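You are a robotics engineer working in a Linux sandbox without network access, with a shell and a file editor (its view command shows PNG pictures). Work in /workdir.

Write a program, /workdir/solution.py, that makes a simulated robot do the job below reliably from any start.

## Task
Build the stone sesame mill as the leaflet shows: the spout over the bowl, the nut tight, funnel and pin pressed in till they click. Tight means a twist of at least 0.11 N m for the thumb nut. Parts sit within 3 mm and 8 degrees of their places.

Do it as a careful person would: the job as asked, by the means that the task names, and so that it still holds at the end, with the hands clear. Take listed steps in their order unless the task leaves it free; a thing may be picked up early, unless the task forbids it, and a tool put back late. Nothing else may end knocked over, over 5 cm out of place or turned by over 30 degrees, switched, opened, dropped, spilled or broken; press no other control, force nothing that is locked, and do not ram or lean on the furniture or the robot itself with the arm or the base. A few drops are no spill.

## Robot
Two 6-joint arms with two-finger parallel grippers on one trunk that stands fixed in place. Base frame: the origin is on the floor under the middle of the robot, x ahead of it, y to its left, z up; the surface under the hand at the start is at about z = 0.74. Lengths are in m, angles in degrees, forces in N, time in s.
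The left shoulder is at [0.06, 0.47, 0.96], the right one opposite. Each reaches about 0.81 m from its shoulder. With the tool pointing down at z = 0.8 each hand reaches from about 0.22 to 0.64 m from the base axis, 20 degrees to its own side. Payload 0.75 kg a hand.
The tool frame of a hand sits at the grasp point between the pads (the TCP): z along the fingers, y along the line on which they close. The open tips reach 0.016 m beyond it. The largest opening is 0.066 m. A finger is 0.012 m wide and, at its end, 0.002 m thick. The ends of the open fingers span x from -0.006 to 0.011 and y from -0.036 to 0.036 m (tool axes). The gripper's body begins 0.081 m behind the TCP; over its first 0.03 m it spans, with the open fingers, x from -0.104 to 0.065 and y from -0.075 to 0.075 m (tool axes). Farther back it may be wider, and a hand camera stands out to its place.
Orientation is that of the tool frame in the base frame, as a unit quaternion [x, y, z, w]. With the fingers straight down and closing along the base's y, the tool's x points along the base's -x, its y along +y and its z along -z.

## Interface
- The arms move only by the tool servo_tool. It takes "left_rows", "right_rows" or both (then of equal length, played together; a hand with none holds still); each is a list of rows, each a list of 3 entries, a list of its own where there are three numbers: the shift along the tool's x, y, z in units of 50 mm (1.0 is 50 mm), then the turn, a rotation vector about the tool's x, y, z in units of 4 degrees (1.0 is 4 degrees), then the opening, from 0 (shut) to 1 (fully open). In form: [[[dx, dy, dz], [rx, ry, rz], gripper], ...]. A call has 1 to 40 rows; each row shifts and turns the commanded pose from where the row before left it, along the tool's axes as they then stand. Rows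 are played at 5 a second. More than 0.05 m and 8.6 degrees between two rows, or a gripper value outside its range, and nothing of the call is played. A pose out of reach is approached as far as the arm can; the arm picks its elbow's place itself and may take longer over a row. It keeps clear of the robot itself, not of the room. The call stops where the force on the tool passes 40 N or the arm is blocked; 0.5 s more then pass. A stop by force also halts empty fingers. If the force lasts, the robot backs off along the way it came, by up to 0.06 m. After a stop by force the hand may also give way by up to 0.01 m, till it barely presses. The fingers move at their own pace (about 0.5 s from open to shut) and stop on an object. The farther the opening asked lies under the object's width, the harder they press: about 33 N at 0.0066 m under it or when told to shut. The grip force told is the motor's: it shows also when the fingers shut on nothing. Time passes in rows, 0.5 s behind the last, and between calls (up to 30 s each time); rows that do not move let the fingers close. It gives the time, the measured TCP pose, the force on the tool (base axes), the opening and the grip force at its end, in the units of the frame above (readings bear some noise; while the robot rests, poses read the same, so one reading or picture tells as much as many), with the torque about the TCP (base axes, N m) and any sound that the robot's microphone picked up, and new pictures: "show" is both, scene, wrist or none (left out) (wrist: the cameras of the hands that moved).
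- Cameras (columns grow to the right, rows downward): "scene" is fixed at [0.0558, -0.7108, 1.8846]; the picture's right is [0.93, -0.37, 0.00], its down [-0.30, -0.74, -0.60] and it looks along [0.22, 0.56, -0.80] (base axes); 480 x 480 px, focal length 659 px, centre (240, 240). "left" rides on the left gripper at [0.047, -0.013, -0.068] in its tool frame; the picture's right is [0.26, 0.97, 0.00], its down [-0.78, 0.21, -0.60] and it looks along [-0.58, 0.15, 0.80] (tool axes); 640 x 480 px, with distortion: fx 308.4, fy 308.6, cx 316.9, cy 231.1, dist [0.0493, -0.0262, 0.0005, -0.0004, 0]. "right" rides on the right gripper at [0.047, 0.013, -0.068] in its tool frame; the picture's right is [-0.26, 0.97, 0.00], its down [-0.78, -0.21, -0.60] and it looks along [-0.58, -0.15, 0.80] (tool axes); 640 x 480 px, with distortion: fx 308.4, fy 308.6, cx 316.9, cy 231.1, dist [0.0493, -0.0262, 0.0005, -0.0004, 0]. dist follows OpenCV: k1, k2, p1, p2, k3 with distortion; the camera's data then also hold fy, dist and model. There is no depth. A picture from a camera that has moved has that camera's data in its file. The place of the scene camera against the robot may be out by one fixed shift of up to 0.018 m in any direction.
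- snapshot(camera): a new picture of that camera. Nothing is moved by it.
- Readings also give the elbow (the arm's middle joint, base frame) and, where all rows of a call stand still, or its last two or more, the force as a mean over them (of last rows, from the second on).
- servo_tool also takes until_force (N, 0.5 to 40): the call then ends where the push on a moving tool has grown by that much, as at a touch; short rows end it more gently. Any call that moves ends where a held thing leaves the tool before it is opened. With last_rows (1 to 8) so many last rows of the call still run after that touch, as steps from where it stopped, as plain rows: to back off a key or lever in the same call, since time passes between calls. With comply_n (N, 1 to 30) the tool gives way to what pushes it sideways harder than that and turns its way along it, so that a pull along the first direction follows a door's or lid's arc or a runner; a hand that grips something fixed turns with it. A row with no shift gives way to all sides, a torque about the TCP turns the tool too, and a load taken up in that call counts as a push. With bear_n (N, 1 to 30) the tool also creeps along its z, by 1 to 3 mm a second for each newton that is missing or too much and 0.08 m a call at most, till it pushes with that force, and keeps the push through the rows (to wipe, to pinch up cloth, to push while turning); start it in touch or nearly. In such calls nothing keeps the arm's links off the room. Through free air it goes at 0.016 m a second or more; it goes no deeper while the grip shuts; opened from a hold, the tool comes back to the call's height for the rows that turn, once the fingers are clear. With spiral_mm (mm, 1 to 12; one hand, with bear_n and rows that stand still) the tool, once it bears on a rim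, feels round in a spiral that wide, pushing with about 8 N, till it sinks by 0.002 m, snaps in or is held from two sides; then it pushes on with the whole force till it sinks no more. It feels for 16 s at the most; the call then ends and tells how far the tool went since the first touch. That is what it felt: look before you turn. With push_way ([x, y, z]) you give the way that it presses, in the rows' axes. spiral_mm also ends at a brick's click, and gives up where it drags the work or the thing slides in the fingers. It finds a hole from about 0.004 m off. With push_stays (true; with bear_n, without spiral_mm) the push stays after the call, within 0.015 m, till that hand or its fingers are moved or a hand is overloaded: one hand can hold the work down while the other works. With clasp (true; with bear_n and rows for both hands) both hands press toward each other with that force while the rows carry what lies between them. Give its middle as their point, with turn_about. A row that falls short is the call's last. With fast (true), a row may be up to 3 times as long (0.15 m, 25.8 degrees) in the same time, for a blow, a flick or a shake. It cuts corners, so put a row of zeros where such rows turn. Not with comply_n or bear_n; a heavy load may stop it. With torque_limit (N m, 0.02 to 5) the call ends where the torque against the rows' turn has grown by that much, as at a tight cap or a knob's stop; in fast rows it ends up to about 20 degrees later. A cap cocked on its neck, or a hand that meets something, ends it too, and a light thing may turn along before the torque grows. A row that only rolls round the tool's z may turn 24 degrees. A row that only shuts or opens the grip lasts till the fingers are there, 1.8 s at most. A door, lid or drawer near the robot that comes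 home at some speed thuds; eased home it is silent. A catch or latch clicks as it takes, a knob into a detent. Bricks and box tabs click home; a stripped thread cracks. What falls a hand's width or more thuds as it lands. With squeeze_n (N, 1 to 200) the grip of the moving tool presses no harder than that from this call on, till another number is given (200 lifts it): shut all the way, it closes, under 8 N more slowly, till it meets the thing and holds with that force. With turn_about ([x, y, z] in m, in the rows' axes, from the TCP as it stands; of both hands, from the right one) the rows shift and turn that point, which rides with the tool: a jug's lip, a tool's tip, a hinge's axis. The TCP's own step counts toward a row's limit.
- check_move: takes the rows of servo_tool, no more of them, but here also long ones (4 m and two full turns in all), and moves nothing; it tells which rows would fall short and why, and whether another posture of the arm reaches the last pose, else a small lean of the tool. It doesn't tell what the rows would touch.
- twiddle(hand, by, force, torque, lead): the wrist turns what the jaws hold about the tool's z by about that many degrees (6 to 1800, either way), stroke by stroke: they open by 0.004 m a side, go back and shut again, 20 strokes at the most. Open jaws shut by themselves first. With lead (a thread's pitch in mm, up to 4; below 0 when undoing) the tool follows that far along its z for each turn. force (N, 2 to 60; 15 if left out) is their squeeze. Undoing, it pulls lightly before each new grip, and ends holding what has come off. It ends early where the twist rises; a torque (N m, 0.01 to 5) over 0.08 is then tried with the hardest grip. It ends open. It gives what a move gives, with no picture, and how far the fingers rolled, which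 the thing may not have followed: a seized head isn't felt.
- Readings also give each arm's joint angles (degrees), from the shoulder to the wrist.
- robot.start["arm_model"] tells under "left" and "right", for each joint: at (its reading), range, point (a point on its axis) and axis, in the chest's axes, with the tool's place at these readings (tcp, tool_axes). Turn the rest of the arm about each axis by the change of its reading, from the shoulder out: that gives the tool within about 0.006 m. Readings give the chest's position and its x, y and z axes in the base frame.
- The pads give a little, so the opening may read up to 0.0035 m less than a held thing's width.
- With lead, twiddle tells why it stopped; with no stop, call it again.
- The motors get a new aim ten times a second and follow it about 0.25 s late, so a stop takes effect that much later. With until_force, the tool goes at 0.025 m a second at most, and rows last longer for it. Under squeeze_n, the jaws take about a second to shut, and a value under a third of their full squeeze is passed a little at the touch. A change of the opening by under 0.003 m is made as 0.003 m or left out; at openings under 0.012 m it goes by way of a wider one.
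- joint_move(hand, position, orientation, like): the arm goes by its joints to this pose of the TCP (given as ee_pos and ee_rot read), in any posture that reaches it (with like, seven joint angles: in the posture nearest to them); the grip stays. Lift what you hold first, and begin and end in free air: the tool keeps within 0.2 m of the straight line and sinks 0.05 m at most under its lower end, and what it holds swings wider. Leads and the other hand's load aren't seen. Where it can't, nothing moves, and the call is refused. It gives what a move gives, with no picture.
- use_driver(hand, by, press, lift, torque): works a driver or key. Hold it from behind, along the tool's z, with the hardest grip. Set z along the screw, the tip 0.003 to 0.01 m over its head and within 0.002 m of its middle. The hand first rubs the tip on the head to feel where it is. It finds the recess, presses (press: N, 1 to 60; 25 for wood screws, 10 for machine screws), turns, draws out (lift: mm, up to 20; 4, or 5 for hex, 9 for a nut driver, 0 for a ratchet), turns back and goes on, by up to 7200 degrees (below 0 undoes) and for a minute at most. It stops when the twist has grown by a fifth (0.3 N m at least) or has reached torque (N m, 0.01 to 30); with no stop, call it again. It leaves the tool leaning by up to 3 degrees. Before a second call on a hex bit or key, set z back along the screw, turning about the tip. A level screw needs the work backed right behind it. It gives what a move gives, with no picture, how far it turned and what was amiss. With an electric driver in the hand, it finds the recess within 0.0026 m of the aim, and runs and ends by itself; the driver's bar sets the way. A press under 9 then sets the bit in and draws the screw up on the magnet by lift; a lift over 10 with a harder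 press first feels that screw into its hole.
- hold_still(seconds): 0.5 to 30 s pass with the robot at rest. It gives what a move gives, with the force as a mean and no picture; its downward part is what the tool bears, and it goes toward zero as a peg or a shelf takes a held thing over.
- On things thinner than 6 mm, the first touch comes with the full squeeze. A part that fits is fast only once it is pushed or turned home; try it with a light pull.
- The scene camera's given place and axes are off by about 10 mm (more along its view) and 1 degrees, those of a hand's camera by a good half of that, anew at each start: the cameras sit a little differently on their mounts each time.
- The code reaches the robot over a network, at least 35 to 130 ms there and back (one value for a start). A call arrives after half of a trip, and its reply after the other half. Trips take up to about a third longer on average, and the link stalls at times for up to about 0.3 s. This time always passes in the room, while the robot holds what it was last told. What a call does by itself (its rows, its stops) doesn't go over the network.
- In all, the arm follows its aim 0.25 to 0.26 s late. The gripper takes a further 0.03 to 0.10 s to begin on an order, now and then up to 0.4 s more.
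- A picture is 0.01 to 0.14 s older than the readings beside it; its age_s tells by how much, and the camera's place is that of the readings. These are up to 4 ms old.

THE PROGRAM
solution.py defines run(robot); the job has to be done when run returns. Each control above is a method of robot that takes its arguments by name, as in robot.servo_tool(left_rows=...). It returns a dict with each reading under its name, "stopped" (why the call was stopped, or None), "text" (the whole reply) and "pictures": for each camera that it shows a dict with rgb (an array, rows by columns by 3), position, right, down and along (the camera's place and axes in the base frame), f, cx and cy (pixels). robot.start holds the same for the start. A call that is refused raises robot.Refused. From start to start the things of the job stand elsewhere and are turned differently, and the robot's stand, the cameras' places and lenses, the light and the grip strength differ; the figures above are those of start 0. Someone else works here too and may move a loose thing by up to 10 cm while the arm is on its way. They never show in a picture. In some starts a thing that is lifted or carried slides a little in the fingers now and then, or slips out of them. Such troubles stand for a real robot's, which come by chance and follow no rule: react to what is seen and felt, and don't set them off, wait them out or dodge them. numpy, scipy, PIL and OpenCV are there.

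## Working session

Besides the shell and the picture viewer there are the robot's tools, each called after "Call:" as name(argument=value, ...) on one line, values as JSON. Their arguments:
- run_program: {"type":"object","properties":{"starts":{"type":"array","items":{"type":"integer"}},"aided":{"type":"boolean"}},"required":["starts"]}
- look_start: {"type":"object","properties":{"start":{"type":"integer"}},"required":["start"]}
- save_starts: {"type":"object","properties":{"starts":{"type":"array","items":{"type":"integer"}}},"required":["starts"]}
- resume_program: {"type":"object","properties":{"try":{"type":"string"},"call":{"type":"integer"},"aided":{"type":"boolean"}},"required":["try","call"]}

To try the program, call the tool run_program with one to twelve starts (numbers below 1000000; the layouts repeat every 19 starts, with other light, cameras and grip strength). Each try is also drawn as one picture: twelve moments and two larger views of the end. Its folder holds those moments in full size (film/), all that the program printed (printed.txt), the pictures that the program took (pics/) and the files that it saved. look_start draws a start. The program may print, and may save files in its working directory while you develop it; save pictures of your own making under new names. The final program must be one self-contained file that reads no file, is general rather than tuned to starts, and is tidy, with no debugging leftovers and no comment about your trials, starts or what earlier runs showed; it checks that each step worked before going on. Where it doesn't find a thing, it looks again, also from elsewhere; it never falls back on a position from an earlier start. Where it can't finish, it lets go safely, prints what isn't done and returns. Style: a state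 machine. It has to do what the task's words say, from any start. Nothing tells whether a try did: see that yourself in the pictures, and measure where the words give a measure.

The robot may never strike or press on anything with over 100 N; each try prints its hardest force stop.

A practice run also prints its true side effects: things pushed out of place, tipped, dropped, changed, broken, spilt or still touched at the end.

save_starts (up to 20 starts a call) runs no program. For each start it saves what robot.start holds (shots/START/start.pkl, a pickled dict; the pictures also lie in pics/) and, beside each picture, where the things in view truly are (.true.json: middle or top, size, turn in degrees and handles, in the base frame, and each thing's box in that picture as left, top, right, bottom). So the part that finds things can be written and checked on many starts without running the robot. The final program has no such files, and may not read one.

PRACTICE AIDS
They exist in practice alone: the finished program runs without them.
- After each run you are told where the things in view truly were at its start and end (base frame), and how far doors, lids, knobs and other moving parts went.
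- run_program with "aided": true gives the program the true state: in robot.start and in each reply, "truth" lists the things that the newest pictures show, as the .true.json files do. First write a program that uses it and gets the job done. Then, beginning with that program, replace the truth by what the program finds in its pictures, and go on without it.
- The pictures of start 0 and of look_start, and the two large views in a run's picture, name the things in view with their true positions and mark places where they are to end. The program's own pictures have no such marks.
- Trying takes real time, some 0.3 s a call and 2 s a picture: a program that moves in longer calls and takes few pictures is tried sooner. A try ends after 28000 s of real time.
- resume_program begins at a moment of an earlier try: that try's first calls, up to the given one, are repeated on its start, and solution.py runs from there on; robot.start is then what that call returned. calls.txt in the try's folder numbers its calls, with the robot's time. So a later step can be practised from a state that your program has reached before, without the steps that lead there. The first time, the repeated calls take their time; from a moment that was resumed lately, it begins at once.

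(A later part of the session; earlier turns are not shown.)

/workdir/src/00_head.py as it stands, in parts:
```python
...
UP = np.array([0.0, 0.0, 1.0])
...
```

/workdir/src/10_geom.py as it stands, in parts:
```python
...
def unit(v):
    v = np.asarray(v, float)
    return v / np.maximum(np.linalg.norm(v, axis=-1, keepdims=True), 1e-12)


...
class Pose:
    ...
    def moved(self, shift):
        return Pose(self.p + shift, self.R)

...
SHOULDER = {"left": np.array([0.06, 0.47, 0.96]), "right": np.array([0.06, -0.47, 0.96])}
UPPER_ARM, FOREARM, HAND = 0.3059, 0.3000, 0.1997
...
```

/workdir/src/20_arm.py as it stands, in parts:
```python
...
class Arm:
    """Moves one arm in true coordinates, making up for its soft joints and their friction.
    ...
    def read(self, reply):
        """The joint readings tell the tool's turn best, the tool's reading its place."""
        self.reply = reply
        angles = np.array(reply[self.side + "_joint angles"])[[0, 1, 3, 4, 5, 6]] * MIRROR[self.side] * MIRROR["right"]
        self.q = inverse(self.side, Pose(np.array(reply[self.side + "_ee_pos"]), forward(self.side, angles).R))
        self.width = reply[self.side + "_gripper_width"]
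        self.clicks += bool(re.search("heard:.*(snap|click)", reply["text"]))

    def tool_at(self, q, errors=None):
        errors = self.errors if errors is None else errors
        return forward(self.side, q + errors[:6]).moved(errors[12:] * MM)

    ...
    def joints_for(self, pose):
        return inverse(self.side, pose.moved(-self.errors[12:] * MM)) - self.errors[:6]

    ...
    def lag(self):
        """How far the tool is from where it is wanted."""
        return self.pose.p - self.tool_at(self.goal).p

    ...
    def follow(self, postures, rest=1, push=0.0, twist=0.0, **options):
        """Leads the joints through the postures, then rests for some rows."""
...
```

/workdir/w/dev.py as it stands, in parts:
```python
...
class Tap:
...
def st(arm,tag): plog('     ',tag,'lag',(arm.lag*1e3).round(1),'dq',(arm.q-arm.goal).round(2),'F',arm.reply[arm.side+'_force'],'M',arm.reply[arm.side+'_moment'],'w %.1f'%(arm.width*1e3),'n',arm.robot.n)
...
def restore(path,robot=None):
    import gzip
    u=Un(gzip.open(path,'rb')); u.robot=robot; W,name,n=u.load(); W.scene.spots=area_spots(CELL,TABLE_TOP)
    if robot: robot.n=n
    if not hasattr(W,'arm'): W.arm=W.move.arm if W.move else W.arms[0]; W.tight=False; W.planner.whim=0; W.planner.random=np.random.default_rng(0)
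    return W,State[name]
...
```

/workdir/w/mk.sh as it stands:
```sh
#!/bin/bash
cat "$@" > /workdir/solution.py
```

View /workdir/w/t0.png

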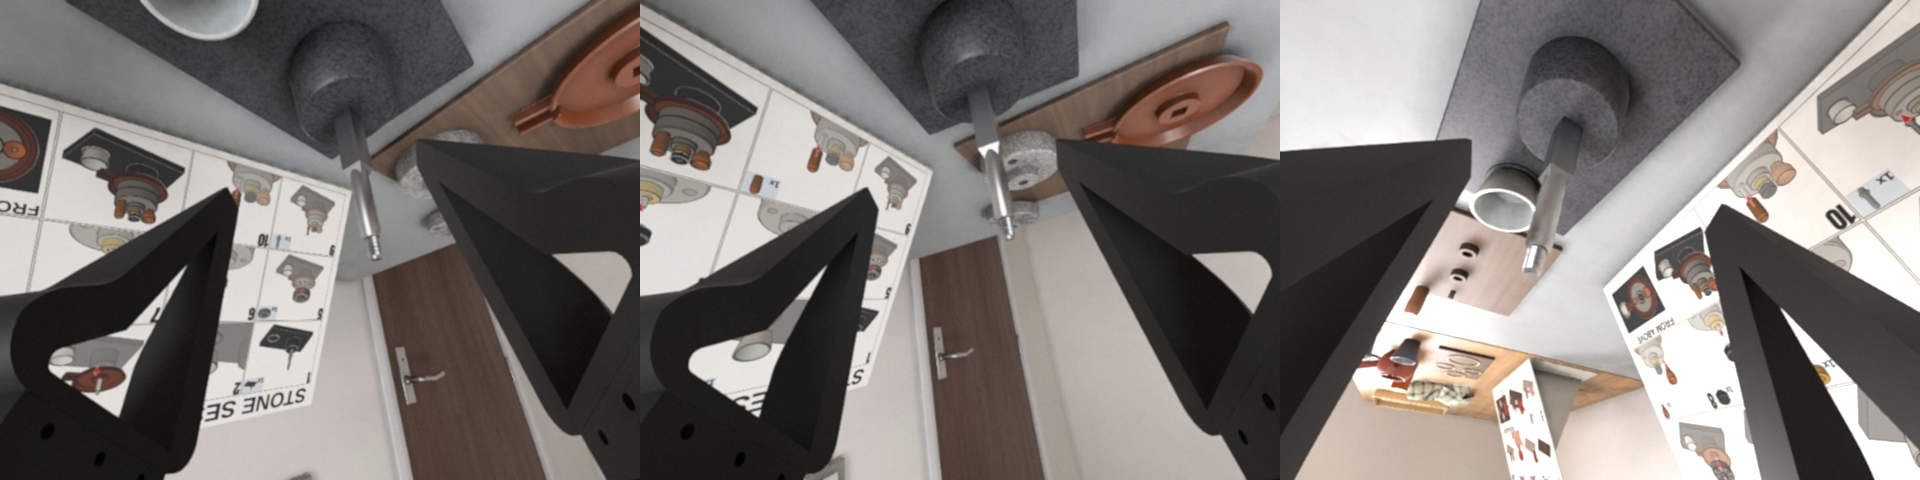

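```bash
cd /workdir; export OMP_NUM_THREADS=1; ls runs/036_start101/ck; cat > w/t38.py <<'E'
exec(open('w/L.py').read())
import re
plog=lambda *a:None
rows=[]
for d in sorted(glob.glob('runs/03[3456]_start*')):
    log=open(d+'/log.txt').read()
    for ck in glob.glob(d+'/ck/*_ENTER_[fr][u][rn][rn]*.pkl')+glob.glob(d+'/ck/*_ENTER_catch.pkl')+glob.glob(d+'/ck/*_RECOVER_furrowed.pkl'):
        if 'funnel' in ck: continue
        try: W,_=restore(ck)
        except Exception as e: continue
        m=W.move
        if m is None or m.held is None: continue
        arm=m.arm; n=int(ck.split('/')[-1].split('_')[0])
        for tag,pose in (('pick',W.scene.poses[W.kind]),('goal',m.goal)):
            t=pose@m.grasp; q=arm.joints_for(t); sh=SHOULDER[arm.side]
            rows.append((np.hypot(*(pose.p-sh)[:2]),d[5:],W.kind.name[:6],tag,arm.side[0],q.round(0),'wrist %.3f'%np.hypot(*(t.p-HAND*t.axis-sh)[:2]),ck.split('_')[-2]))
for r in sorted(rows,key=lambda r:-r[0])[:40]: print('%.3f'%r[0],*r[1:])
E
python w/t38.py; grep -B6 -A6 "TROUBLE" runs/035_start91/log.txt | cut -c1-220 | head -40
```

```text
140_CHOOSE_bowl.pkl
145_PLAN_bowl.pkl
162_ENTER_bowl.pkl
176_CHOOSE_bowl.pkl
183_PLAN_catch.pkl
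201_ENTER_catch.pkl
220_CHOOSE_catch.pkl
224_PLAN_furrowed.pkl
232_CHOOSE_furrowed.pkl
232_RECOVER_furrowed.pkl
248_PLAN_furrowed.pkl
261_RECOVER_furrowed.pkl
271_CHOOSE_furrowed.pkl
275_PLAN_furrowed.pkl
288_RECOVER_furrowed.pkl
298_CHOOSE_furrowed.pkl
302_PLAN_furrowed.pkl
315_RECOVER_furrowed.pkl
326_CHOOSE_furrowed.pkl
330_PLAN_furrowed.pkl
346_RECOVER_furrowed.pkl
349_RECOVER_furrowed.pkl
352_RECOVER_furrowed.pkl
353_RECOVER_furrowed.pkl
364_CHOOSE_furrowed.pkl
364_FINISH_furrowed.pkl
53_CHOOSE_.pkl
58_PLAN_bowl.pkl
78_ENTER_bowl.pkl
89_CHOOSE_bowl.pkl
89_RECOVER_bowl.pkl
0.715 035_start84 catch  goal l [-43.  69.  42. -41.  26.  51.] wrist 0.564 ENTER
0.715 035_start84 furrow goal l [-51.  64.  48.  48.  21. -56.] wrist 0.552 ENTER
0.715 035_start84 runner goal l [-42.  61.  51. -67.  21.  77.] wrist 0.544 ENTER
0.696 033_start58 catch  goal l [-43.  71.  34. -33.  44.  49.] wrist 0.579 ENTER
0.696 034_start77 furrow goal l [-44.  61.  52. -44.  25.  53.] wrist 0.544 ENTER
0.696 033_start58 furrow goal l [-44.  61.  52. -45.  25.  54.] wrist 0.544 ENTER
0.696 036_start96 runner goal l [-43.  58.  54. -55.  23.  63.] wrist 0.537 ENTER
0.696 036_start96 furrow goal l [-44.  62.  50. -44.  26.  53.] wrist 0.548 ENTER
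0.696 033_start58 runner goal l [-56.  58.  57.  71.  26. -88.] wrist 0.532 ENTER
0.696 034_start77 runner goal l [-56.  58.  57.  71.  26. -88.] wrist 0.532 ENTER
0.670 036_start103 runner goal l [-57.  56.  58.  62.  33. -79.] wrist 0.526 ENTER
0.669 036_start103 catch  goal l [-56.  63.  52.  44.  34. -63.] wrist 0.544 ENTER
0.669 036_start103 furrow goal l [-42.  58.  58. -55.  29.  73.] wrist 0.527 ENTER
0.653 036_start94 runner goal l [-50.  52.  57.  10.  28.  -9.] wrist 0.523 ENTER
0.653 036_start94 furrow goal l [-41.  56.  66. -69.  27.  92.] wrist 0.507 ENTER
0.653 034_start75 runner goal l [-48.  52.  58.  -6.  28.  14.] wrist 0.520 ENTER
0.653 036_start94 catch  goal l [-42.  60.  59. -45.  29.  69.] wrist 0.527 ENTER
0.652 034_start75 catch  goal l [-43.  60.  55. -34.  33.  57.] wrist 0.535 ENTER
0.652 034_start75 furrow goal l [-50.  56.  54.   8.  33.  -7.] wrist 0.533 ENTER
0.649 036_start101 furrow pick l [ -7.  65.  55.  44.  33. -67.] wrist 0.538 RECOVER
0.647 036_start101 furrow pick l [ -8.  64.  57.  45.  32. -68.] wrist 0.534 RECOVER
0.647 033_start53 catch  goal l [-47.  56.  60.  -3.  27.   1.] wrist 0.526 ENTER
0.647 033_start53 furrow goal l [-47.  54.  58.  -4.  32.   1.] wrist 0.527 ENTER
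0.647 035_start72 catch  goal l [-57.  62.  54.  49.  42. -82.] wrist 0.541 ENTER
0.646 033_start53 runner goal l [-44.  50.  61. -20.  30.  25.] wrist 0.516 ENTER
0.646 035_start72 furrow goal l [ -58.   55.   70.   85.   33. -111.] wrist 0.498 ENTER
0.646 035_start91 runner goal l [-52.  50.  63.  33.  27. -50.] wrist 0.512 ENTER
0.646 035_start91 catch  goal l [-57.  62.  54.  49.  42. -82.] wrist 0.541 ENTER
0.646 035_start91 runner goal l [-37.  53.  68. -82.  35. 101.] wrist 0.502 ENTER
0.646 035_start91 furrow goal l [ -58.   55.   70.   86.   31. -110.] wrist 0.496 ENTER
0.646 035_start72 runner goal l [-37.  52.  69. -83.  34. 101.] wrist 0.499 ENTER
0.642 036_start101 furrow pick l [ -8.  64.  58.  47.  32. -70.] wrist 0.530 RECOVER
0.641 036_start101 furrow pick l [ -9.  68.  47.  39.  46. -72.] wrist 0.557 RECOVER
0.641 036_start101 furrow goal l [ -9.  68.  47.  39.  46. -72.] wrist 0.557 RECOVER
0.641 036_start101 furrow pick l [ -9.  68.  47.  39.  46. -72.] wrist 0.557 RECOVER
0.641 036_start101 furrow pick l [ -9.  68.  47.  39.  46. -72.] wrist 0.557 RECOVER
0.641 036_start101 furrow pick l [ -9.  68.  47.  39.  46. -72.] wrist 0.557 RECOVER
0.632 036_start101 catch  goal l [-48.  59.  53.  -9.  41.  23.] wrist 0.541 ENTER
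0.632 035_start82 catch  goal l [-44.  56.  63. -37.  31.  57.] wrist 0.516 ENTER
0.632 036_start101 furrow goal l [-49.  52.  62.  -3.  31.   8.] wrist 0.515 RECOVER
      down 0 lag [-1.2 -0.1  7. ] dq [-0.1  -0.75  0.14  0.18 -0.02 -0.17] F [9.4, -6.4, -4.8] M [0.17, 0.0, -0.31] w 39.2 n 232
      down 14 lag [-1.1 -0.9 -1. ] dq [-0.08  0.11  0.07 -0.37  0.06  0.57] F [11.0, -7.7, -5.5] M [0.16, 0.03, -0.31] w 39.2 n 234
      down 0 lag [-0.7  0.   8.3] dq [-0.08 -0.85  0.06  0.37 -0.08 -0.48] F [6.2, -4.1, -3.1] M [0.2, 0.04, -0.25] w 39.2 n 235
      probe 1 0 h 68.2 lag [-0.9  0.1  8.1] dq [ 0.04 -0.75 -0.01  0.14  0.37 -0.02] F [-0.2, -0.4, -0.8] M [0.13, 0.05, -0.31] w 39.2 n 236
   in hand sup 0.64/0.61 [37.4  0.3 28.9] moved [-0.  -0.  -0.3] [0.5 0.1 0.1] wide [-0.2  0.3 -0. ] [ 0.2  0.1 -0.1] w 39.2 n 103 103
   call 239 servo_tool ['stopped in row 3 (left hand): the force on the tool passed its limit at 40 N (the readings are from after the stop); the commanded pose is now the measured one']
TROUBLE the left arm was stopped: stopped in row 3 (left hand): the force on the tool passed its limit at 40 N (the readings are from after the stop); the commanded pose is now the measured one
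RECOVER runner stone n 239 t 549
CARRY runner stone n 240 t 551
      over lag [-4.5 -0.4 -5.6] dq [ 0.07  0.72  0.07  0.44  0.75 -0.1 ] F [1.2, -0.6, -0.2] M [0.38, 0.01, 0.0] w 38.4 n 242
   in hand sup 0.14/0.55 [37.4  0.3 28.9] moved [ 1.3 -0.   1.5] [-0.4 -0.1  0.1] wide [-5.  -0.3  7.9] [  0.1 -15.1  -0.7] w 38.4 n 103 114
TROUBLE the runner stone has slid in the fingers
RECOVER runner stone n 243 t 559
CARRY runner stone n 244 t 560
      over lag [-2.3 -0.  -2.7] dq [-0.11  0.11  0.3  -0.04 -0.27 -0.25] F [0.0, -0.6, 0.0] M [0.08, -0.02, 0.23] w 38.4 n 246
   in hand sup 0.53/0.53 [32.4  0.  36.8] moved [ 0.2 -0.1 -0. ] [0.4 0.1 0.5] wide [ 0.2 -0.1 -0. ] [0.4 0.1 0.5] w 38.4 n 114 114
LOWER runner stone n 247 t 571
      h 16.6 stuck 0 lag [ 0.5  1.1 -0.6] dq [ 0.04  0.18 -0.1  -0.11  0.3   0.08] F [-5.3, 5.2, 0.0] M [-0.25, 0.21, -0.07] w 38.4 n 248
```

```bash
cd /workdir; sed -n '/^PICK furrowed/,/^VERIFY runner/p' runs/035_start84/log.txt | grep -v refit | cut -c1-180 | head -60; echo; sed -n '/^PICK runner/,/^RECOVER runner/p' runs/035_start91/log.txt | grep -v refit | cut -c1-180 | head -40
```

```text
PICK furrowed stone n 138 t 384
      down 14 lag [-1.   0.   0.1] dq [-0.   -0.4   0.66 -0.1  -0.52  0.07] F [-8.6, -1.7, 4.2] M [-0.09, 0.14, -0.28] w 41.1 n 143
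      down 0 lag [-0.3 -0.2 -0.6] dq [ 0.05  0.24 -0.11 -0.18  0.26  0.07] F [-9.3, -1.8, 5.6] M [-0.09, 0.13, -0.29] w 41.1 n 144
      shut lag [ 0.1 -0.1 -0.7] dq [ 0.05  0.3  -0.21 -0.17  0.29 -0.07] F [-5.2, -1.1, 4.4] M [0.0, 0.07, 0.03] w 31.4 n 146
   in hand sup 0.60/0.60 [32.5 -0.  29.3] moved [ 0.3 -0.2 -0.4] [ 0.1 -0.1  0.1] wide [ 0.3 -0.2 -0.4] [ 0.  -0.1  0.1] w 31.4 n 107 107
CARRY furrowed stone n 148 t 398
      over lag [ 1.8 -2.2  3.2] dq [ 0.08  0.26 -0.67 -0.09 -0.5  -0.03] F [3.0, -4.9, -1.4] M [0.13, 0.28, 0.14] w 31.4 n 149
   in hand sup 0.52/0.55 [32.5 -0.  29.3] moved [0.2 0.3 0.2] [-0.   0.2 -0.1] wide [ 0.6 -0.3 -0.5] [0.1 0.2 0.1] w 31.4 n 107 108
ENTER furrowed stone n 151 t 406
      down 14 lag [ 0.7  2.1 -8.1] dq [ 0.18  0.47  0.14 -0.53  0.31  0.7 ] F [15.6, -20.5, -6.1] M [0.09, 0.33, 0.14] w 31.4 n 152
      down 0 lag [-0.3  0.8 -0.5] dq [ 0.09 -0.17  0.34 -0.46 -0.17  0.44] F [4.9, -4.8, -0.4] M [0.14, 0.26, 0.16] w 31.4 n 153
      probe 0 0 h 85.9 lag [0.  0.4 1.9] dq [-0.03 -0.09 -0.29 -0.28  0.58  0.01] F [1.1, -0.3, 0.5] M [0.13, 0.28, 0.15] w 31.4 n 154
LOWER furrowed stone n 154 t 410
      h 69.7 stuck 0 lag [-0.2 -1.1  5.7] dq [-0.2  -0.29 -0.28  0.78  0.35 -0.61] F [0.3, -0.6, 0.8] M [0.17, 0.26, 0.22] w 31.4 n 155
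      h 53.1 stuck 0 lag [ 0.2 -1.3  5.3] dq [-0.12 -0.26 -0.21  0.68  0.06 -0.51] F [0.8, -1.0, 1.8] M [0.14, 0.22, 0.18] w 31.4 n 156
      h 36.5 stuck 0 lag [ 0.  -1.   5.4] dq [-0.12 -0.33 -0.19  0.33  0.23 -0.07] F [-0.6, 0.6, 1.0] M [0.16, 0.18, 0.23] w 31.4 n 157
      h 31.3 stuck 0 lag [ 2.  -1.8 16.6] dq [-0.1  -1.05 -0.54  0.39  0.55  0.7 ] F [-6.0, 6.6, 8.2] M [0.38, 0.16, 0.27] w 31.4 n 158
      h 31.0 stuck 1 lag [ 2.1 -1.9 21.5] dq [-0.09 -1.54 -0.33  0.64  0.46  0.77] F [-8.8, 6.1, 11.8] M [0.4, 0.22, 0.27] w 31.4 n 159
      h 13.6 stuck 0 lag [-0.2  1.1 -1.4] dq [-0.07 -0.01  0.3   1.21  0.17 -1.42] F [-6.8, 11.2, -2.4] M [-0.31, -0.09, -0.14] w 31.4 n 160
      h 0.7 stuck 0 lag [0.4 0.4 5.6] dq [ 0.04 -0.65  0.45  0.91 -0.18 -0.72] F [-3.2, 5.1, 2.6] M [0.17, 0.2, 0.2] w 31.4 n 161
RELEASE furrowed stone n 161 t 428
      eased lag [0.3 0.7 0.7] dq [ 0.03 -0.16  0.3   1.   -0.12 -1.31] F [1.1, -0.7, 4.7] M [-0.13, 0.12, 0.08] w 31.4 n 162
VERIFY furrowed stone n 164 t 433
   TRUTH base [0.508, -0.05, 0.826] 167.0 0 | furrowed millstone [ 0. -1. 98.] yaw 179 tilt 0
CHOOSE furrowed stone n 169 t 440
LOCATE runner stone n 169 t 440
   inspect runner stone left sup 0.49 moved [0.2 0.2 0.1] tilt 0 yaw -82.3 flecks 0.071 hover -0.1 [0.5122 0.2232 0.7668] [0.513, 0.225, 0.769] -82.0
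PLAN runner stone n 173 t 449
   move 5.4 left True lean 60 [ 3.1 -5.3 47.5]
AIM runner stone n 173 t 449
PICK runner stone n 177 t 457
      down 14 lag [0.6 0.1 0.2] dq [ 0.07 -0.06  0.05  0.09 -0.17  0.42] F [-6.8, 6.3, 4.7] M [0.14, 0.0, 0.27] w 51.1 n 182
      down 0 lag [0.  0.9 0.1] dq [ 0.08 -0.07  0.09 -0.06 -0.01 -0.07] F [-7.8, 7.8, 5.8] M [0.07, 0.11, 0.22] w 51.1 n 183
      shut lag [0.6 0.3 0.3] dq [ 0.06  0.04 -0.09  0.07  0.06 -0.21] F [-2.4, 1.2, 5.7] M [0.0, 0.22, 0.25] w 39.6 n 185
   in hand sup 0.63/0.62 [38.6  0.1 29. ] moved [ 0.1 -0.2  0.4] [-0.   0.1 -0.1] wide [ 0.1 -0.2  0.4] [-0.2  0.1 -0.2] w 39.6 n 111 111
CARRY runner stone n 187 t 471
      over lag [0.9 0.3 2. ] dq [-0.06 -0.3   0.52 -0.51 -1.02  0.54] F [-15.8, 11.9, -3.1] M [0.09, -0.11, 0.05] w 39.6 n 189
   in hand sup 0.64/0.61 [38.6  0.1 29. ] moved [ 0.3 -0.2  0.4] [0.3 0.2 0. ] wide [ 0.3 -0.2  0.4] [ 0.2  0.2 -0. ] w 39.6 n 110 113
ENTER runner stone n 191 t 483
      down 14 lag [-0.  -0.1 -3.5] dq [-0.03  0.31 -0.14  0.48  0.13 -0.57] F [-16.4, 14.2, -5.8] M [-0.19, -0.07, 0.2] w 39.6 n 192
      down 0 lag [-0.3 -1.2  4.9] dq [-0.03 -0.16 -0.46  0.02  0.35  0.18] F [1.3, -0.3, -1.1] M [0.25, 0.16, -0.26] w 39.6 n 193
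      down 14 lag [ 0.1 -0.7 -6.3] dq [-0.04  0.55  0.04 -0.45 -0.22  0.49] F [7.7, -6.2, -2.6] M [0.27, 0.13, -0.23] w 39.6 n 195
      down 0 lag [-0.7 -0.1  2.3] dq [-0.03 -0.27  0.13 -0.15  0.03  0.18] F [3.5, -2.7, -0.5] M [0.27, 0.14, -0.25] w 39.6 n 196
      down 14 lag [ 0.3 -0.7 -4.3] dq [-0.06  0.5  -0.31  0.49  0.07 -0.35] F [5.1, -4.3, -3.1] M [0.13, -0.05, -0.04] w 39.6 n 198
      down 0 lag [ 0.  -1.5  8. ] dq [-0.08 -0.3  -0.75  0.89  0.43 -0.86] F [0.3, -1.6, 0.3] M [0.27, 0.11, -0.25] w 39.6 n 199
      down 14 lag [-0.  -0.6 -5.5] dq [-0.07  0.5  -0.12  0.3  -0.04 -0.47] F [7.1, -4.8, -3.5] M [0.26, 0.12, -0.22] w 39.6 n 201
      down 0 lag [-1.3  0.   1.5] dq [ 0.01 -0.27  0.28 -0.66  0.15  0.97] F [3.7, -2.3, -1.2] M [0.22, 0.14, -0.3] w 39.6 n 202
      probe 0 0 h 59.4 lag [-0.4  1.  -0.6] dq [ 0.   -0.25  0.66 -0.78 -0.44  0.71] F [0.9, -0.3, 1.0] M [0.2, 0.11, -0.3] w 39.6 n 203
LOWER runner stone n 203 t 501
      h 41.4 stuck 0 lag [ 0.4 -0.1  3.9] dq [ 0.01 -0.23 -0.34  1.15  0.31 -1.32] F [1.8, -0.4, 0.3] M [0.22, 0.08, -0.31] w 39.6 n 204
      h 22.6 stuck 0 lag [0.4 0.  3.3] dq [ 0.01 -0.23 -0.21  1.02  0.17 -1.14] F [-0.4, 1.3, 0.2] M [0.16, 0.13, -0.28] w 39.6 n 205
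      h 5.4 stuck 0 lag [ 0.6 -0.   4.7] dq [ 0.02 -0.38 -0.08  0.58  0.06 -0.83] F [-1.7, 1.8, 0.5] M [0.12, 0.09, -0.28] w 39.6 n 206
      h 2.8 stuck 0 lag [ 0.2 -0.   7.8] dq [-0.02 -0.78  0.26 -0.07 -0.14 -0.13] F [2.0, -1.3, -0.1] M [0.1, 0.06, -0.33] w 39.6 n 207
      h 2.5 stuck 1 lag [ 0.2 -0.   7.5] dq [-0.02 -0.75  0.27 -0.16 -0.15 -0.03] F [2.0, -1.4, 0.5] M [0.07, 0.09, -0.27] w 39.6 n 208
RELEASE runner stone n 208 t 510
      eased lag [ 0.2  0.4 -0.4] dq [ 0.   -0.06  0.39 -1.6  -0.38  1.41] F [4.0, -7.5, 0.3] M [-0.18, -0.16, 0.26] w 39.6 n 209
VERIFY runner stone n 211 t 515

PICK runner stone n 189 t 483
      down 14 lag [0.3 1.2 0.8] dq [ 0.17 -0.16  0.4  -0.69 -0.07  0.58] F [-3.3, 0.9, 4.4] M [-0.1, 0.07, -0.27] w 51.2 n 194
      down 0 lag [-2.1  1.7 -1.5] dq [ 0.17 -0.16  0.72 -0.29 -0.23  0.46] F [-7.9, 0.8, 5.1] M [-0.15, -0.01, -0.26] w 51.2 n 195
      down 14 lag [-0.   1.  -1.3] dq [ 0.11  0.14 -0.01  0.05 -0.04  0.3 ] F [-9.3, 1.8, 5.3] M [-0.11, 0.05, -0.27] w 51.2 n 197
      down 0 lag [ 1.1  0.6 -0.5] dq [ 0.07  0.18 -0.29  0.11  0.01 -0.31] F [-8.8, 0.1, 5.4] M [0.0, -0.05, 0.13] w 51.2 n 198
      shut lag [ 1.  -0.1 -0.6] dq [-0.01  0.22 -0.34  0.1   0.04 -0.23] F [-3.8, 2.5, 4.4] M [0.12, 0.1, -0.16] w 39.2 n 200
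   in hand sup 0.76/0.75 [37.4  0.3 28.9] moved [ 0.   0.  -0.4] [0.2 0.1 0. ] wide [ 0.   0.  -0.4] [0.3 0.1 0.1] w 39.2 n 101 102
CARRY runner stone n 202 t 499
      over lag [-3.5 -1.8  3. ] dq [-0.34 -0.52  0.51 -0.45 -0.25 -0.11] F [-9.1, 7.2, -2.6] M [-0.07, 0.19, -0.23] w 39.2 n 203
   in hand sup 0.65/0.66 [37.4  0.3 28.9] moved [ 0.   0.  -0.3] [ 0.2  0.1 -0. ] wide [-0.1  0.2 -0.2] [ 0.   0.1 -0.2] w 39.2 n 101 101
ENTER runner stone n 205 t 506
      down 14 lag [-2.8 -1.9  0.1] dq [-0.35 -0.17  0.22  0.13 -0.21 -0.03] F [-4.8, 3.9, -1.7] M [0.17, 0.0, -0.22] w 39.2 n 206
      down 0 lag [-1.2 -1.8  2.8] dq [-0.15 -0.07 -0.33  0.15  0.25  0.09] F [0.5, -0.2, 0.1] M [0.16, 0.06, -0.26] w 39.2 n 207
      down 14 lag [-0.4 -1.  -9.1] dq [-0.09  0.85  0.05 -0.31 -0.11 -0.02] F [1.2, -0.9, -5.7] M [-0.07, 0.09, -0.1] w 39.2 n 209
      down 0 lag [ 0.5 -0.8  4.6] dq [ 0.02 -0.16 -0.4  -0.05  0.23  0.11] F [2.4, -0.5, -0.4] M [0.2, 0.04, -0.26] w 39.2 n 210
      down 14 lag [ 0.8 -0.  -6.8] dq [ 0.05  0.78 -0.43  0.63  0.29 -0.53] F [7.9, -6.3, -4.0] M [0.14, 0.04, -0.32] w 39.2 n 212
      down 0 lag [ 1.1 -0.1  3.7] dq [ 0.04 -0.24  0.   -0.55 -0.21  0.24] F [2.9, -1.7, -2.1] M [0.19, 0.07, -0.29] w 39.2 n 213
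      down 14 lag [ 0.2  1.  -9.6] dq [ 0.03  0.63  0.44 -0.17 -0.3   0.22] F [11.2, -7.6, -8.1] M [-0.05, 0.21, -0.16] w 39.2 n 215
      down 0 lag [-0.8  0.6  3.4] dq [ 0.03 -0.36 -0.13  0.71  0.4  -0.53] F [6.0, -4.2, -2.6] M [0.16, 0.04, -0.29] w 39.2 n 216
      probe 0 0 h 64.8 lag [-0.4  0.7  4.8] dq [ 0.02 -0.59  0.23  0.01 -0.02  0.11] F [1.1, -0.1, 0.1] M [0.14, 0.05, -0.26] w 39.2 n 217
   in hand sup 0.67/0.66 [37.4  0.3 28.9] moved [-0.1  0.2 -0.2] [-0.   0.1 -0.2] wide [-0.1  0.2 -0.2] [ 0.1  0.1 -0.1] w 39.2 n 102 102
      down 14 lag [  0.1  -0.2 -13.9] dq [-0.01  1.17  0.32 -0.64 -0.26  0.36] F [16.9, -11.8, -9.3] M [0.16, 0.07, -0.31] w 39.2 n 220
      down 0 lag [-1.  -0.2 -1. ] dq [ 0.02  0.15 -0.2   0.32  0.5  -0.2 ] F [11.6, -8.2, -7.2] M [0.21, 0.03, -0.27] w 39.2 n 221
      probe 0 0 h 65.9 lag [-0.9  1.1  5.8] dq [ 0.03 -0.83  0.56 -0.35 -0.12  0.53] F [5.5, -3.8, -4.0] M [0.15, 0.05, -0.29] w 39.2 n 222
   in hand sup 0.65/0.65 [37.4  0.3 28.9] moved [ 0.  -0.  -0.4] [0.4 0.1 0.1] wide [ 0.  -0.  -0.4] [0.4 0.1 0.1] w 39.2 n 101 103
      down 14 lag [  1.8   3.9 -10.5] dq [ 0.34  0.58  0.51  0.24 -0.08 -0.05] F [14.9, -9.8, -10.9] M [0.16, 0.03, -0.26] w 39.2 n 225
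      down 0 lag [1.5 0.9 7.1] dq [ 0.19 -0.53 -0.12 -0.22  0.1   0.37] F [13.1, -7.4, -6.5] M [0.18, 0.04, -0.28] w 39.2 n 226
      down 14 lag [-0.3 -0.4 -4.3] dq [-0.05  0.36  0.12 -0.28 -0.11  0.3 ] F [13.4, -10.0, -9.2] M [0.13, 0.05, -0.28] w 39.2 n 228
      down 0 lag [ 0.2 -1.4  9.6] dq [-0.09 -0.58 -0.51  0.27  0.11 -0.48] F [9.3, -6.3, -4.7] M [0.19, 0.06, -0.31] w 39.2 n 229
      down 14 lag [-0.2 -0.5 -3.6] dq [-0.08  0.26  0.16 -0.23 -0.26  0.45] F [13.1, -10.1, -8.0] M [0.2, 0.05, -0.31] w 39.2 n 231
      down 0 lag [-1.2 -0.1  7. ] dq [-0.1  -0.75  0.14  0.18 -0.02 -0.17] F [9.4, -6.4, -4.8] M [0.17, 0.0, -0.31] w 39.2 n 232
      down 14 lag [-1.1 -0.9 -1. ] dq [-0.08  0.11  0.07 -0.37  0.06  0.57] F [11.0, -7.7, -5.5] M [0.16, 0.03, -0.31] w 39.2 n 234
      down 0 lag [-0.7  0.   8.3] dq [-0.08 -0.85  0.06  0.37 -0.08 -0.48] F [6.2, -4.1, -3.1] M [0.2, 0.04, -0.25] w 39.2 n 235
      probe 1 0 h 68.2 lag [-0.9  0.1  8.1] dq [ 0.04 -0.75 -0.01  0.14  0.37 -0.02] F [-0.2, -0.4, -0.8] M [0.13, 0.05, -0.31] w 39.2 n 236
   in hand sup 0.64/0.61 [37.4  0.3 28.9] moved [-0.  -0.  -0.3] [0.5 0.1 0.1] wide [-0.2  0.3 -0. ] [ 0.2  0.1 -0.1] w 39.2 n 103 103
   call 239 servo_tool ['stopped in row 3 (left hand): the force on the tool passed its limit at 40 N (the readings are from after the stop); the commanded pose is now the measured
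TROUBLE the left arm was stopped: stopped in row 3 (left hand): the force on the tool passed its limit at 40 N (the readings are from after the stop); the commanded pose is now the
RECOVER runner stone n 239 t 549
PICK runner stone n 260 t 597
      down 14 lag [-0.   0.2  0.3] dq [ 0.09 -0.24  0.25 -0.07 -0.35 -0.01] F [-2.1, 0.9, 4.6] M [0.14, 0.12, 0.21] w 50.4 n 265
```

```bash
cd /workdir; cat > w/e7.py <<'E'
class Done(Exception): pass
def experiment(robot):
    robot=Tap(robot); W,state=restore('/workdir/runs/036_start101/ck/248_PLAN_furrowed.pkl',robot)
    old=Arm.glide
    def glide(arm,pose,**kw):
        if not arm.load: return old(arm,pose,**kw)
        tool=arm.tool_at(arm.goal); way=unit((SHOULDER[arm.side]-tool.p)*[1,1,0])
        for drag in (0,.015,.03,.045,.06):
            t=tool.moved(drag*way)
            old(arm,t.moved(.004*UP),step=.004,rest=2); st(arm,'dragged %.3f reach %.3f q %s'%(drag,np.hypot(*(t.p-SHOULDER[arm.side])[:2]),arm.q.round(2)))
            for h in (.012,.02,.028):
                old(arm,t.moved(h*UP),rest=3); st(arm,'  h %.0f q2 %.2f'%(h*1e3,arm.q[1]))
                if arm.lag[2]<-.017: break
            arm.follow([arm.goal],rest=12); st(arm,'  waited q2 %.2f'%arm.q[1])
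            old(arm,t,rest=2)
        raise Done
    Arm.glide=glide
    try: W.run(state)
    except Done: pass
run=experiment
E
bash w/mk.sh src/*.py w/dev.py w/e7.py
```

```text
(no output)
```

Call:
resume_program(try="036_start101", call=248, aided=true)

```text
start 101: the program ran to its end; ended at 642 s after 87 calls; force stops 0; side effects: mill lower is still touched; mill lower does not stay where it was left; picture: runs/037_start101/film.png
truly, at the start (base frame, m): mill base middle [0.505, -0.018, 0.826], turned -14.0 degrees; sesame bowl middle [0.504, -0.425, 0.757], turned -180.0 degrees; catch pan middle [0.43, 0.386, 0.756], turned 173.0 degrees; furrowed millstone middle [0.629, 0.439, 0.763], turned -84.0 degrees; runner stone middle [0.61, 0.264, 0.769], turned 88.0 degrees; brass collar middle [0.387, -0.439, 0.746], turned 104.0 degrees; wooden grip middle [0.472, -0.349, 0.771], turned 24.0 degrees; thumb nut middle [0.348, -0.305, 0.748], turned 76.0 degrees; copper funnel middle [0.612, -0.193, 0.76], turned 105.0 degrees; handle pin middle [0.465, -0.262, 0.756], turned 50.0 degrees; millstone board middle [0.513, 0.285, 0.744], turned -91.0 degrees; mill fittings board middle [0.505, -0.265, 0.751], turned -90.0 degrees
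truly, at the end (base frame, m): mill base middle [0.505, -0.018, 0.826], turned -14.0 degrees; sesame bowl middle [0.578, -0.036, 0.779], turned -170.0 degrees; catch pan middle [0.485, -0.013, 0.814], turned -13.0 degrees; furrowed millstone middle [0.594, 0.468, 0.763], turned -99.0 degrees; runner stone middle [0.61, 0.264, 0.769], turned 88.0 degrees; brass collar middle [0.387, -0.439, 0.746], turned 104.0 degrees; wooden grip middle [0.472, -0.349, 0.771], turned 24.0 degrees; thumb nut middle [0.348, -0.305, 0.748], turned 76.0 degrees; copper funnel middle [0.612, -0.193, 0.76], turned 105.0 degrees; handle pin middle [0.465, -0.262, 0.756], turned 50.0 degrees; millstone board middle [0.513, 0.285, 0.744], turned -91.0 degrees; mill fittings board middle [0.505, -0.265, 0.751], turned -90.0 degrees
```

```bash
cd /workdir; d=$(ls -d runs/037*); echo $d; cut -c1-210 $d/log.txt | grep -v refit | tail -42
```

```text
runs/037_start101
        h 20 q2 55.51 lag [-1.5 -1.8 -7.1] dq [-0.08  0.67 -0.02 -0.41 -0.27  0.54] F [11.9, -1.1, -15.7] M [-0.06, -0.12, -0.21] w 31.5 n 280
        h 28 q2 54.66 lag [-1.1 -1.3 -6.8] dq [-0.08  0.73 -0.23 -0.55  0.02  0.6 ] F [1.7, -0.5, -14.5] M [-0.05, -0.15, -0.23] w 31.5 n 281
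        waited q2 54.52 lag [-0.2 -1.1 -4.8] dq [-0.07  0.6  -0.29 -0.35  0.01  0.6 ] F [6.4, -1.6, -12.2] M [0.0, 0.11, 0.22] w 31.5 n 282
      dragged 0.060 reach 0.587 q [ -8.31  55.04  75.47  58.05  26.35 -83.13] lag [ 1.3 -0.5 -3.4] dq [ 0.07  0.58 -0.56 -0.72 -0.15  0.92] F [17.4, -2.8, -13.5] M [0.03, 0.17, 0.28] w 31.5 n 284
   call 285 servo_tool ['stopped in row 4 (left hand): the held thing left the tool; the commanded pose is now the measured one']
TROUBLE the left arm was stopped: stopped in row 4 (left hand): the held thing left the tool; the commanded pose is now the measured one
RECOVER furrowed stone n 285 t 294
CHOOSE furrowed stone n 288 t 296
LOCATE furrowed stone n 288 t 296
   inspect furrowed stone left sup 0.41 moved [-4.8 -1.   0.5] tilt 1 yaw -8.9  hover 1.2 [0.6502 0.4697 0.7628] [0.65, 0.469, 0.758] -99.0
PLAN furrowed stone n 293 t 304
   move 5.5 left True lean 35 [-1.  -1.2 45.5]
AIM furrowed stone n 293 t 304
PICK furrowed stone n 297 t 311
      down 14 lag [-0.7  0.1 -0.6] dq [ 0.07 -0.1   0.25 -0.19 -0.23  0.15] F [-4.8, -0.2, 4.2] M [0.04, 0.22, 0.19] w 40.9 n 302
      down 0 lag [-1.   0.6 -1.2] dq [ 0.1  -0.05  0.31 -0.1  -0.25  0.08] F [-5.9, 1.2, 4.4] M [0.09, 0.19, 0.2] w 40.9 n 303
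      shut lag [-0.8  0.3 -1.3] dq [ 0.04 -0.    0.28  0.13 -0.24 -0.21] F [-10.3, 1.5, 4.3] M [-0.38, -0.15, -0.2] w 31.5 n 305
      dragged 0.000 reach 0.589 q [ -9.63  58.29  66.61  45.7   39.63 -81.22] lag [-1.8  1.1 -4.2] dq [-0.01  0.46 -0.1   0.05  0.43  0.04] F [-0.9, -0.4, -10.4] M [-0.03, -0.21, -0.22] w 31.5 n 306
        h 12 q2 57.81 lag [-2.7  1.  -8.5] dq [-0.03  0.88 -0.04  0.23  0.26 -0.13] F [4.6, 0.3, -14.8] M [-0.05, -0.2, -0.24] w 31.5 n 307
        h 20 q2 56.88 lag [-0.3 -0.  -6.1] dq [-0.06  0.83 -0.37  0.19  0.14  0.21] F [2.0, -0.2, -14.6] M [-0.07, -0.2, -0.22] w 31.5 n 308
        h 28 q2 56.02 lag [-0.5 -0.  -6.3] dq [-0.07  0.83 -0.36  0.15  0.19  0.18] F [2.4, 0.3, -14.1] M [0.0, -0.19, -0.21] w 31.5 n 309
        waited q2 55.83 lag [ 0.3  0.3 -4.3] dq [-0.02  0.64 -0.34  0.25  0.06  0.09] F [3.4, -0.7, -12.9] M [0.01, -0.12, -0.18] w 31.5 n 310
      dragged 0.015 reach 0.574 q [-10.02  56.22  70.77  47.68  37.79 -84.04] lag [ 2.1 -1.5 -3.5] dq [-0.13  0.82 -0.9  -0.19  0.23  0.28] F [19.4, -2.8, -14.0] M [0.05, 0.22, 0.22] w 31.5 n 312
        h 12 q2 55.15 lag [ 2.3 -2.  -3.4] dq [-0.15  0.68 -0.5   0.37 -0.36 -0.31] F [16.8, -3.3, -14.1] M [-0.07, -0.16, -0.22] w 31.5 n 313
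        h 20 q2 54.49 lag [ 0.  -2.  -5.9] dq [-0.31  0.93 -0.56  0.22  0.37 -0.15] F [4.5, 0.7, -14.6] M [-0.13, -0.15, -0.16] w 31.5 n 314
        h 28 q2 53.41 lag [ 0.9 -2.5 -4. ] dq [-0.3   0.73 -0.53  0.17  0.2   0.06] F [7.8, -2.1, -13.7] M [0.23, 0.15, 0.09] w 31.5 n 315
        waited q2 53.22 lag [ 1.9 -3.1 -2.1] dq [-0.31  0.55 -0.53  0.19 -0.01  0.04] F [10.9, -1.7, -13.1] M [0.1, 0.13, 0.1] w 31.5 n 316
      dragged 0.030 reach 0.559 q [-10.26  53.83  75.78  50.41  36.03 -87.45] lag [ 1.7 -1.  -3.7] dq [-0.09  0.72 -0.56  0.24 -0.06 -0.03] F [17.5, -3.2, -13.9] M [0.07, 0.16, 0.26] w 31.5 n 318
        h 12 q2 52.92 lag [-0.3 -1.5 -5.8] dq [-0.15  0.76 -0.27  0.05 -0.04 -0.09] F [9.7, -1.0, -13.9] M [-0.07, -0.21, -0.21] w 31.5 n 319
        h 20 q2 51.84 lag [ 1.  -1.7 -4.1] dq [-0.18  0.62 -0.17  0.64 -0.34 -0.36] F [3.7, 0.2, -14.3] M [-0.12, -0.17, -0.21] w 31.5 n 320
        h 28 q2 50.91 lag [ 1.  -1.7 -3.5] dq [-0.19  0.61 -0.37  0.24 -0.04  0.06] F [4.8, 0.5, -14.5] M [-0.06, -0.16, -0.23] w 31.5 n 321
        waited q2 50.74 lag [ 1.4 -2.  -2.1] dq [-0.22  0.44 -0.26  0.47 -0.17 -0.26] F [5.1, -0.5, -13.1] M [-0.02, -0.11, -0.19] w 31.5 n 322
      dragged 0.045 reach 0.544 q [-10.66  51.62  80.34  53.15  34.8  -91.21] lag [ 1.5 -1.3 -3.3] dq [-0.2   0.68 -0.44  0.63  0.02 -0.63] F [17.0, -3.2, -13.4] M [0.07, 0.2, 0.28] w 31.5 n 324
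        h 12 q2 50.52 lag [ 1.  -2.1 -3.7] dq [-0.19  0.57 -0.21  0.4  -0.34 -0.34] F [12.9, -2.2, -14.4] M [-0.1, -0.14, -0.25] w 31.5 n 325
        h 20 q2 49.55 lag [ 0.5 -1.  -3.6] dq [-0.22  0.57 -0.09  0.96 -0.12 -0.82] F [5.1, 0.1, -14.3] M [-0.15, -0.14, -0.21] w 31.5 n 326
        h 28 q2 48.75 lag [ 0.1 -1.3 -4.8] dq [-0.24  0.71 -0.2   0.66  0.03 -0.56] F [2.1, 0.5, -14.4] M [-0.06, -0.17, -0.26] w 31.5 n 327
        waited q2 48.65 lag [ 0.9 -1.7 -3. ] dq [-0.28  0.61 -0.41  0.45  0.22 -0.45] F [2.8, -1.2, -13.4] M [-0.06, -0.12, -0.17] w 31.5 n 328
      dragged 0.060 reach 0.529 q [-10.84  49.52  84.45  55.06  33.59 -93.9 ] lag [ 1.9 -0.9 -2.9] dq [-0.07  0.65 -0.57  0.11 -0.03 -0.11] F [16.3, -2.3, -13.9] M [0.04, 0.18, 0.27] w 31.5 n 330
        h 12 q2 48.33 lag [ 2.2 -1.6 -2.6] dq [-0.05  0.48 -0.2   0.65 -0.65 -0.68] F [15.0, -1.5, -14.7] M [-0.09, -0.13, -0.22] w 31.5 n 331
        h 20 q2 47.49 lag [ 0.4 -1.6 -4.1] dq [-0.23  0.64 -0.22  0.51 -0.02 -0.39] F [1.7, -0.6, -13.2] M [-0.16, -0.05, -0.14] w 31.5 n 332
        h 28 q2 46.42 lag [ 1.3 -1.8 -3. ] dq [-0.22  0.55 -0.24  0.64 -0.16 -0.56] F [4.0, 0.9, -15.1] M [-0.1, -0.14, -0.26] w 31.5 n 333
        waited q2 46.35 lag [ 1.9 -1.9 -1.8] dq [-0.25  0.48 -0.34  0.68 -0.07 -0.63] F [4.1, 0.0, -13.8] M [-0.05, -0.12, -0.2] w 31.5 n 334
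```

```bash
cd /workdir; cut -c1-210 runs/037_start101/log.txt | grep -v refit | head -34
```

```text
PLAN furrowed stone n 248 t 246
   move 5.2 left True lean 40 [-1.8 -1.5 45.2]
AIM furrowed stone n 248 t 246
PICK furrowed stone n 252 t 253
      down 14 lag [-0.3 -0.5  1.5] dq [ 0.   -0.25  0.14 -0.34 -0.03  0.18] F [3.7, 0.1, 4.2] M [0.01, 0.22, 0.22] w 40.9 n 257
      down 0 lag [-0.5 -0.1 -0.7] dq [-0.01  0.04 -0.   -0.17  0.09  0.18] F [-11.1, 1.6, 4.6] M [0.05, 0.19, 0.25] w 40.9 n 258
      shut lag [ 0.1  0.1 -0.5] dq [-0.04  0.09 -0.    0.4  -0.03 -0.32] F [-10.1, 1.1, 5.7] M [-0.1, 0.23, 0.19] w 31.5 n 260
      dragged 0.000 reach 0.647 q [ -7.54  65.09  55.02  44.78  32.76 -67.23] lag [ 0.  -0.1 -4.3] dq [ 0.01  0.5  -0.11  0.27 -0.28 -0.22] F [20.3, -2.0, -11.6] M [0.06, 0.22, 0.18] w 31.5 n 261
        h 12 q2 64.94 lag [ -1.1  -0.9 -11.8] dq [-0.05  1.24 -0.18  0.36 -0.49 -0.13] F [17.5, -1.8, -16.8] M [-0.02, -0.22, -0.21] w 31.5 n 262
        h 20 q2 64.81 lag [ -2.9  -1.2 -19.7] dq [-0.08  1.96 -0.27  0.06 -0.43 -0.  ] F [23.6, -2.5, -21.0] M [-0.02, -0.26, -0.19] w 31.5 n 263
        waited q2 64.71 lag [ -2.8  -1.3 -18.6] dq [-0.1   1.86 -0.3   0.04 -0.29  0.31] F [22.6, -3.5, -19.7] M [-0.01, -0.18, -0.19] w 31.5 n 264
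      dragged 0.015 reach 0.632 q [ -7.83  62.59  60.14  47.72  31.26 -70.93] lag [ 1.3 -0.7 -4.4] dq [-0.09  0.84 -0.82 -0.1   0.26  0.15] F [20.7, -2.3, -13.5] M [0.01, 0.15, 0.27] w 31.5 n 266
        h 12 q2 61.62 lag [-0.1 -2.1 -6.9] dq [-0.1   0.78 -0.24 -0.14 -0.37  0.29] F [19.6, -1.9, -15.3] M [-0.06, -0.18, -0.24] w 31.5 n 267
        h 20 q2 60.84 lag [ 0.1 -2.3 -7.2] dq [-0.12  0.87 -0.38 -0.32 -0.27  0.57] F [17.4, -2.8, -15.2] M [-0.05, -0.19, -0.23] w 31.5 n 268
        h 28 q2 60.06 lag [-0.7 -1.8 -8.3] dq [-0.13  0.95 -0.42 -0.42  0.04  0.58] F [1.5, 0.2, -13.4] M [-0.03, -0.17, -0.21] w 31.5 n 269
        waited q2 59.96 lag [ 0.2 -2.  -6.4] dq [-0.13  0.86 -0.57 -0.46  0.08  0.63] F [6.4, 0.7, -13.7] M [-0.05, -0.14, -0.19] w 31.5 n 270
      dragged 0.030 reach 0.617 q [ -8.05  59.97  65.64  51.46  29.36 -75.42] lag [ 1.4 -0.9 -4.5] dq [-0.11  0.82 -0.69  0.16  0.1  -0.16] F [20.0, -3.5, -14.0] M [0.01, 0.16, 0.29] w 31.5 n 272
        h 12 q2 59.00 lag [ 0.2 -1.2 -6.1] dq [-0.12  0.78 -0.21  0.7  -0.28 -0.36] F [18.5, -3.0, -15.2] M [-0.07, -0.15, -0.21] w 31.5 n 273
        h 20 q2 58.15 lag [ 0.3 -1.5 -6.8] dq [-0.11  0.84 -0.25  0.4  -0.34 -0.13] F [18.3, -2.7, -15.9] M [-0.03, -0.16, -0.2] w 31.5 n 274
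        h 28 q2 57.23 lag [-0.5 -0.7 -7.2] dq [-0.07  0.8  -0.12  0.39 -0.21 -0.31] F [4.8, -0.2, -14.6] M [-0.14, -0.12, -0.18] w 31.5 n 275
        waited q2 57.14 lag [ 0.3 -0.9 -5.3] dq [-0.08  0.71 -0.32  0.15 -0.07 -0.04] F [6.2, -1.2, -13.4] M [-0.09, -0.17, -0.12] w 31.5 n 276
      dragged 0.045 reach 0.602 q [ -8.23  57.35  71.01  55.03  27.64 -79.64] lag [ 0.4 -1.1 -4.4] dq [-0.07  0.62 -0.32  0.08 -0.12 -0.06] F [18.4, -2.9, -14.2] M [0.04, 0.14, 0.26] w 31.5 n 278
        h 12 q2 56.42 lag [-1.4 -1.8 -6.8] dq [-0.09  0.64 -0.04 -0.42 -0.27  0.64] F [7.4, -1.4, -14.4] M [-0.08, -0.19, -0.23] w 31.5 n 279
        h 20 q2 55.51 lag [-1.5 -1.8 -7.1] dq [-0.08  0.67 -0.02 -0.41 -0.27  0.54] F [11.9, -1.1, -15.7] M [-0.06, -0.12, -0.21] w 31.5 n 280
        h 28 q2 54.66 lag [-1.1 -1.3 -6.8] dq [-0.08  0.73 -0.23 -0.55  0.02  0.6 ] F [1.7, -0.5, -14.5] M [-0.05, -0.15, -0.23] w 31.5 n 281
        waited q2 54.52 lag [-0.2 -1.1 -4.8] dq [-0.07  0.6  -0.29 -0.35  0.01  0.6 ] F [6.4, -1.6, -12.2] M [0.0, 0.11, 0.22] w 31.5 n 282
      dragged 0.060 reach 0.587 q [ -8.31  55.04  75.47  58.05  26.35 -83.13] lag [ 1.3 -0.5 -3.4] dq [ 0.07  0.58 -0.56 -0.72 -0.15  0.92] F [17.4, -2.8, -13.5] M [0.03, 0.17, 0.28] w 31.5 n 284
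   call 285 servo_tool ['stopped in row 4 (left hand): the held thing left the tool; the commanded pose is now the measured one']
TROUBLE the left arm was stopped: stopped in row 4 (left hand): the held thing left the tool; the commanded pose is now the measured one
RECOVER furrowed stone n 285 t 294
CHOOSE furrowed stone n 288 t 296
LOCATE furrowed stone n 288 t 296
   inspect furrowed stone left sup 0.41 moved [-4.8 -1.   0.5] tilt 1 yaw -8.9  hover 1.2 [0.6502 0.4697 0.7628] [0.65, 0.469, 0.758] -99.0
PLAN furrowed stone n 293 t 304
```

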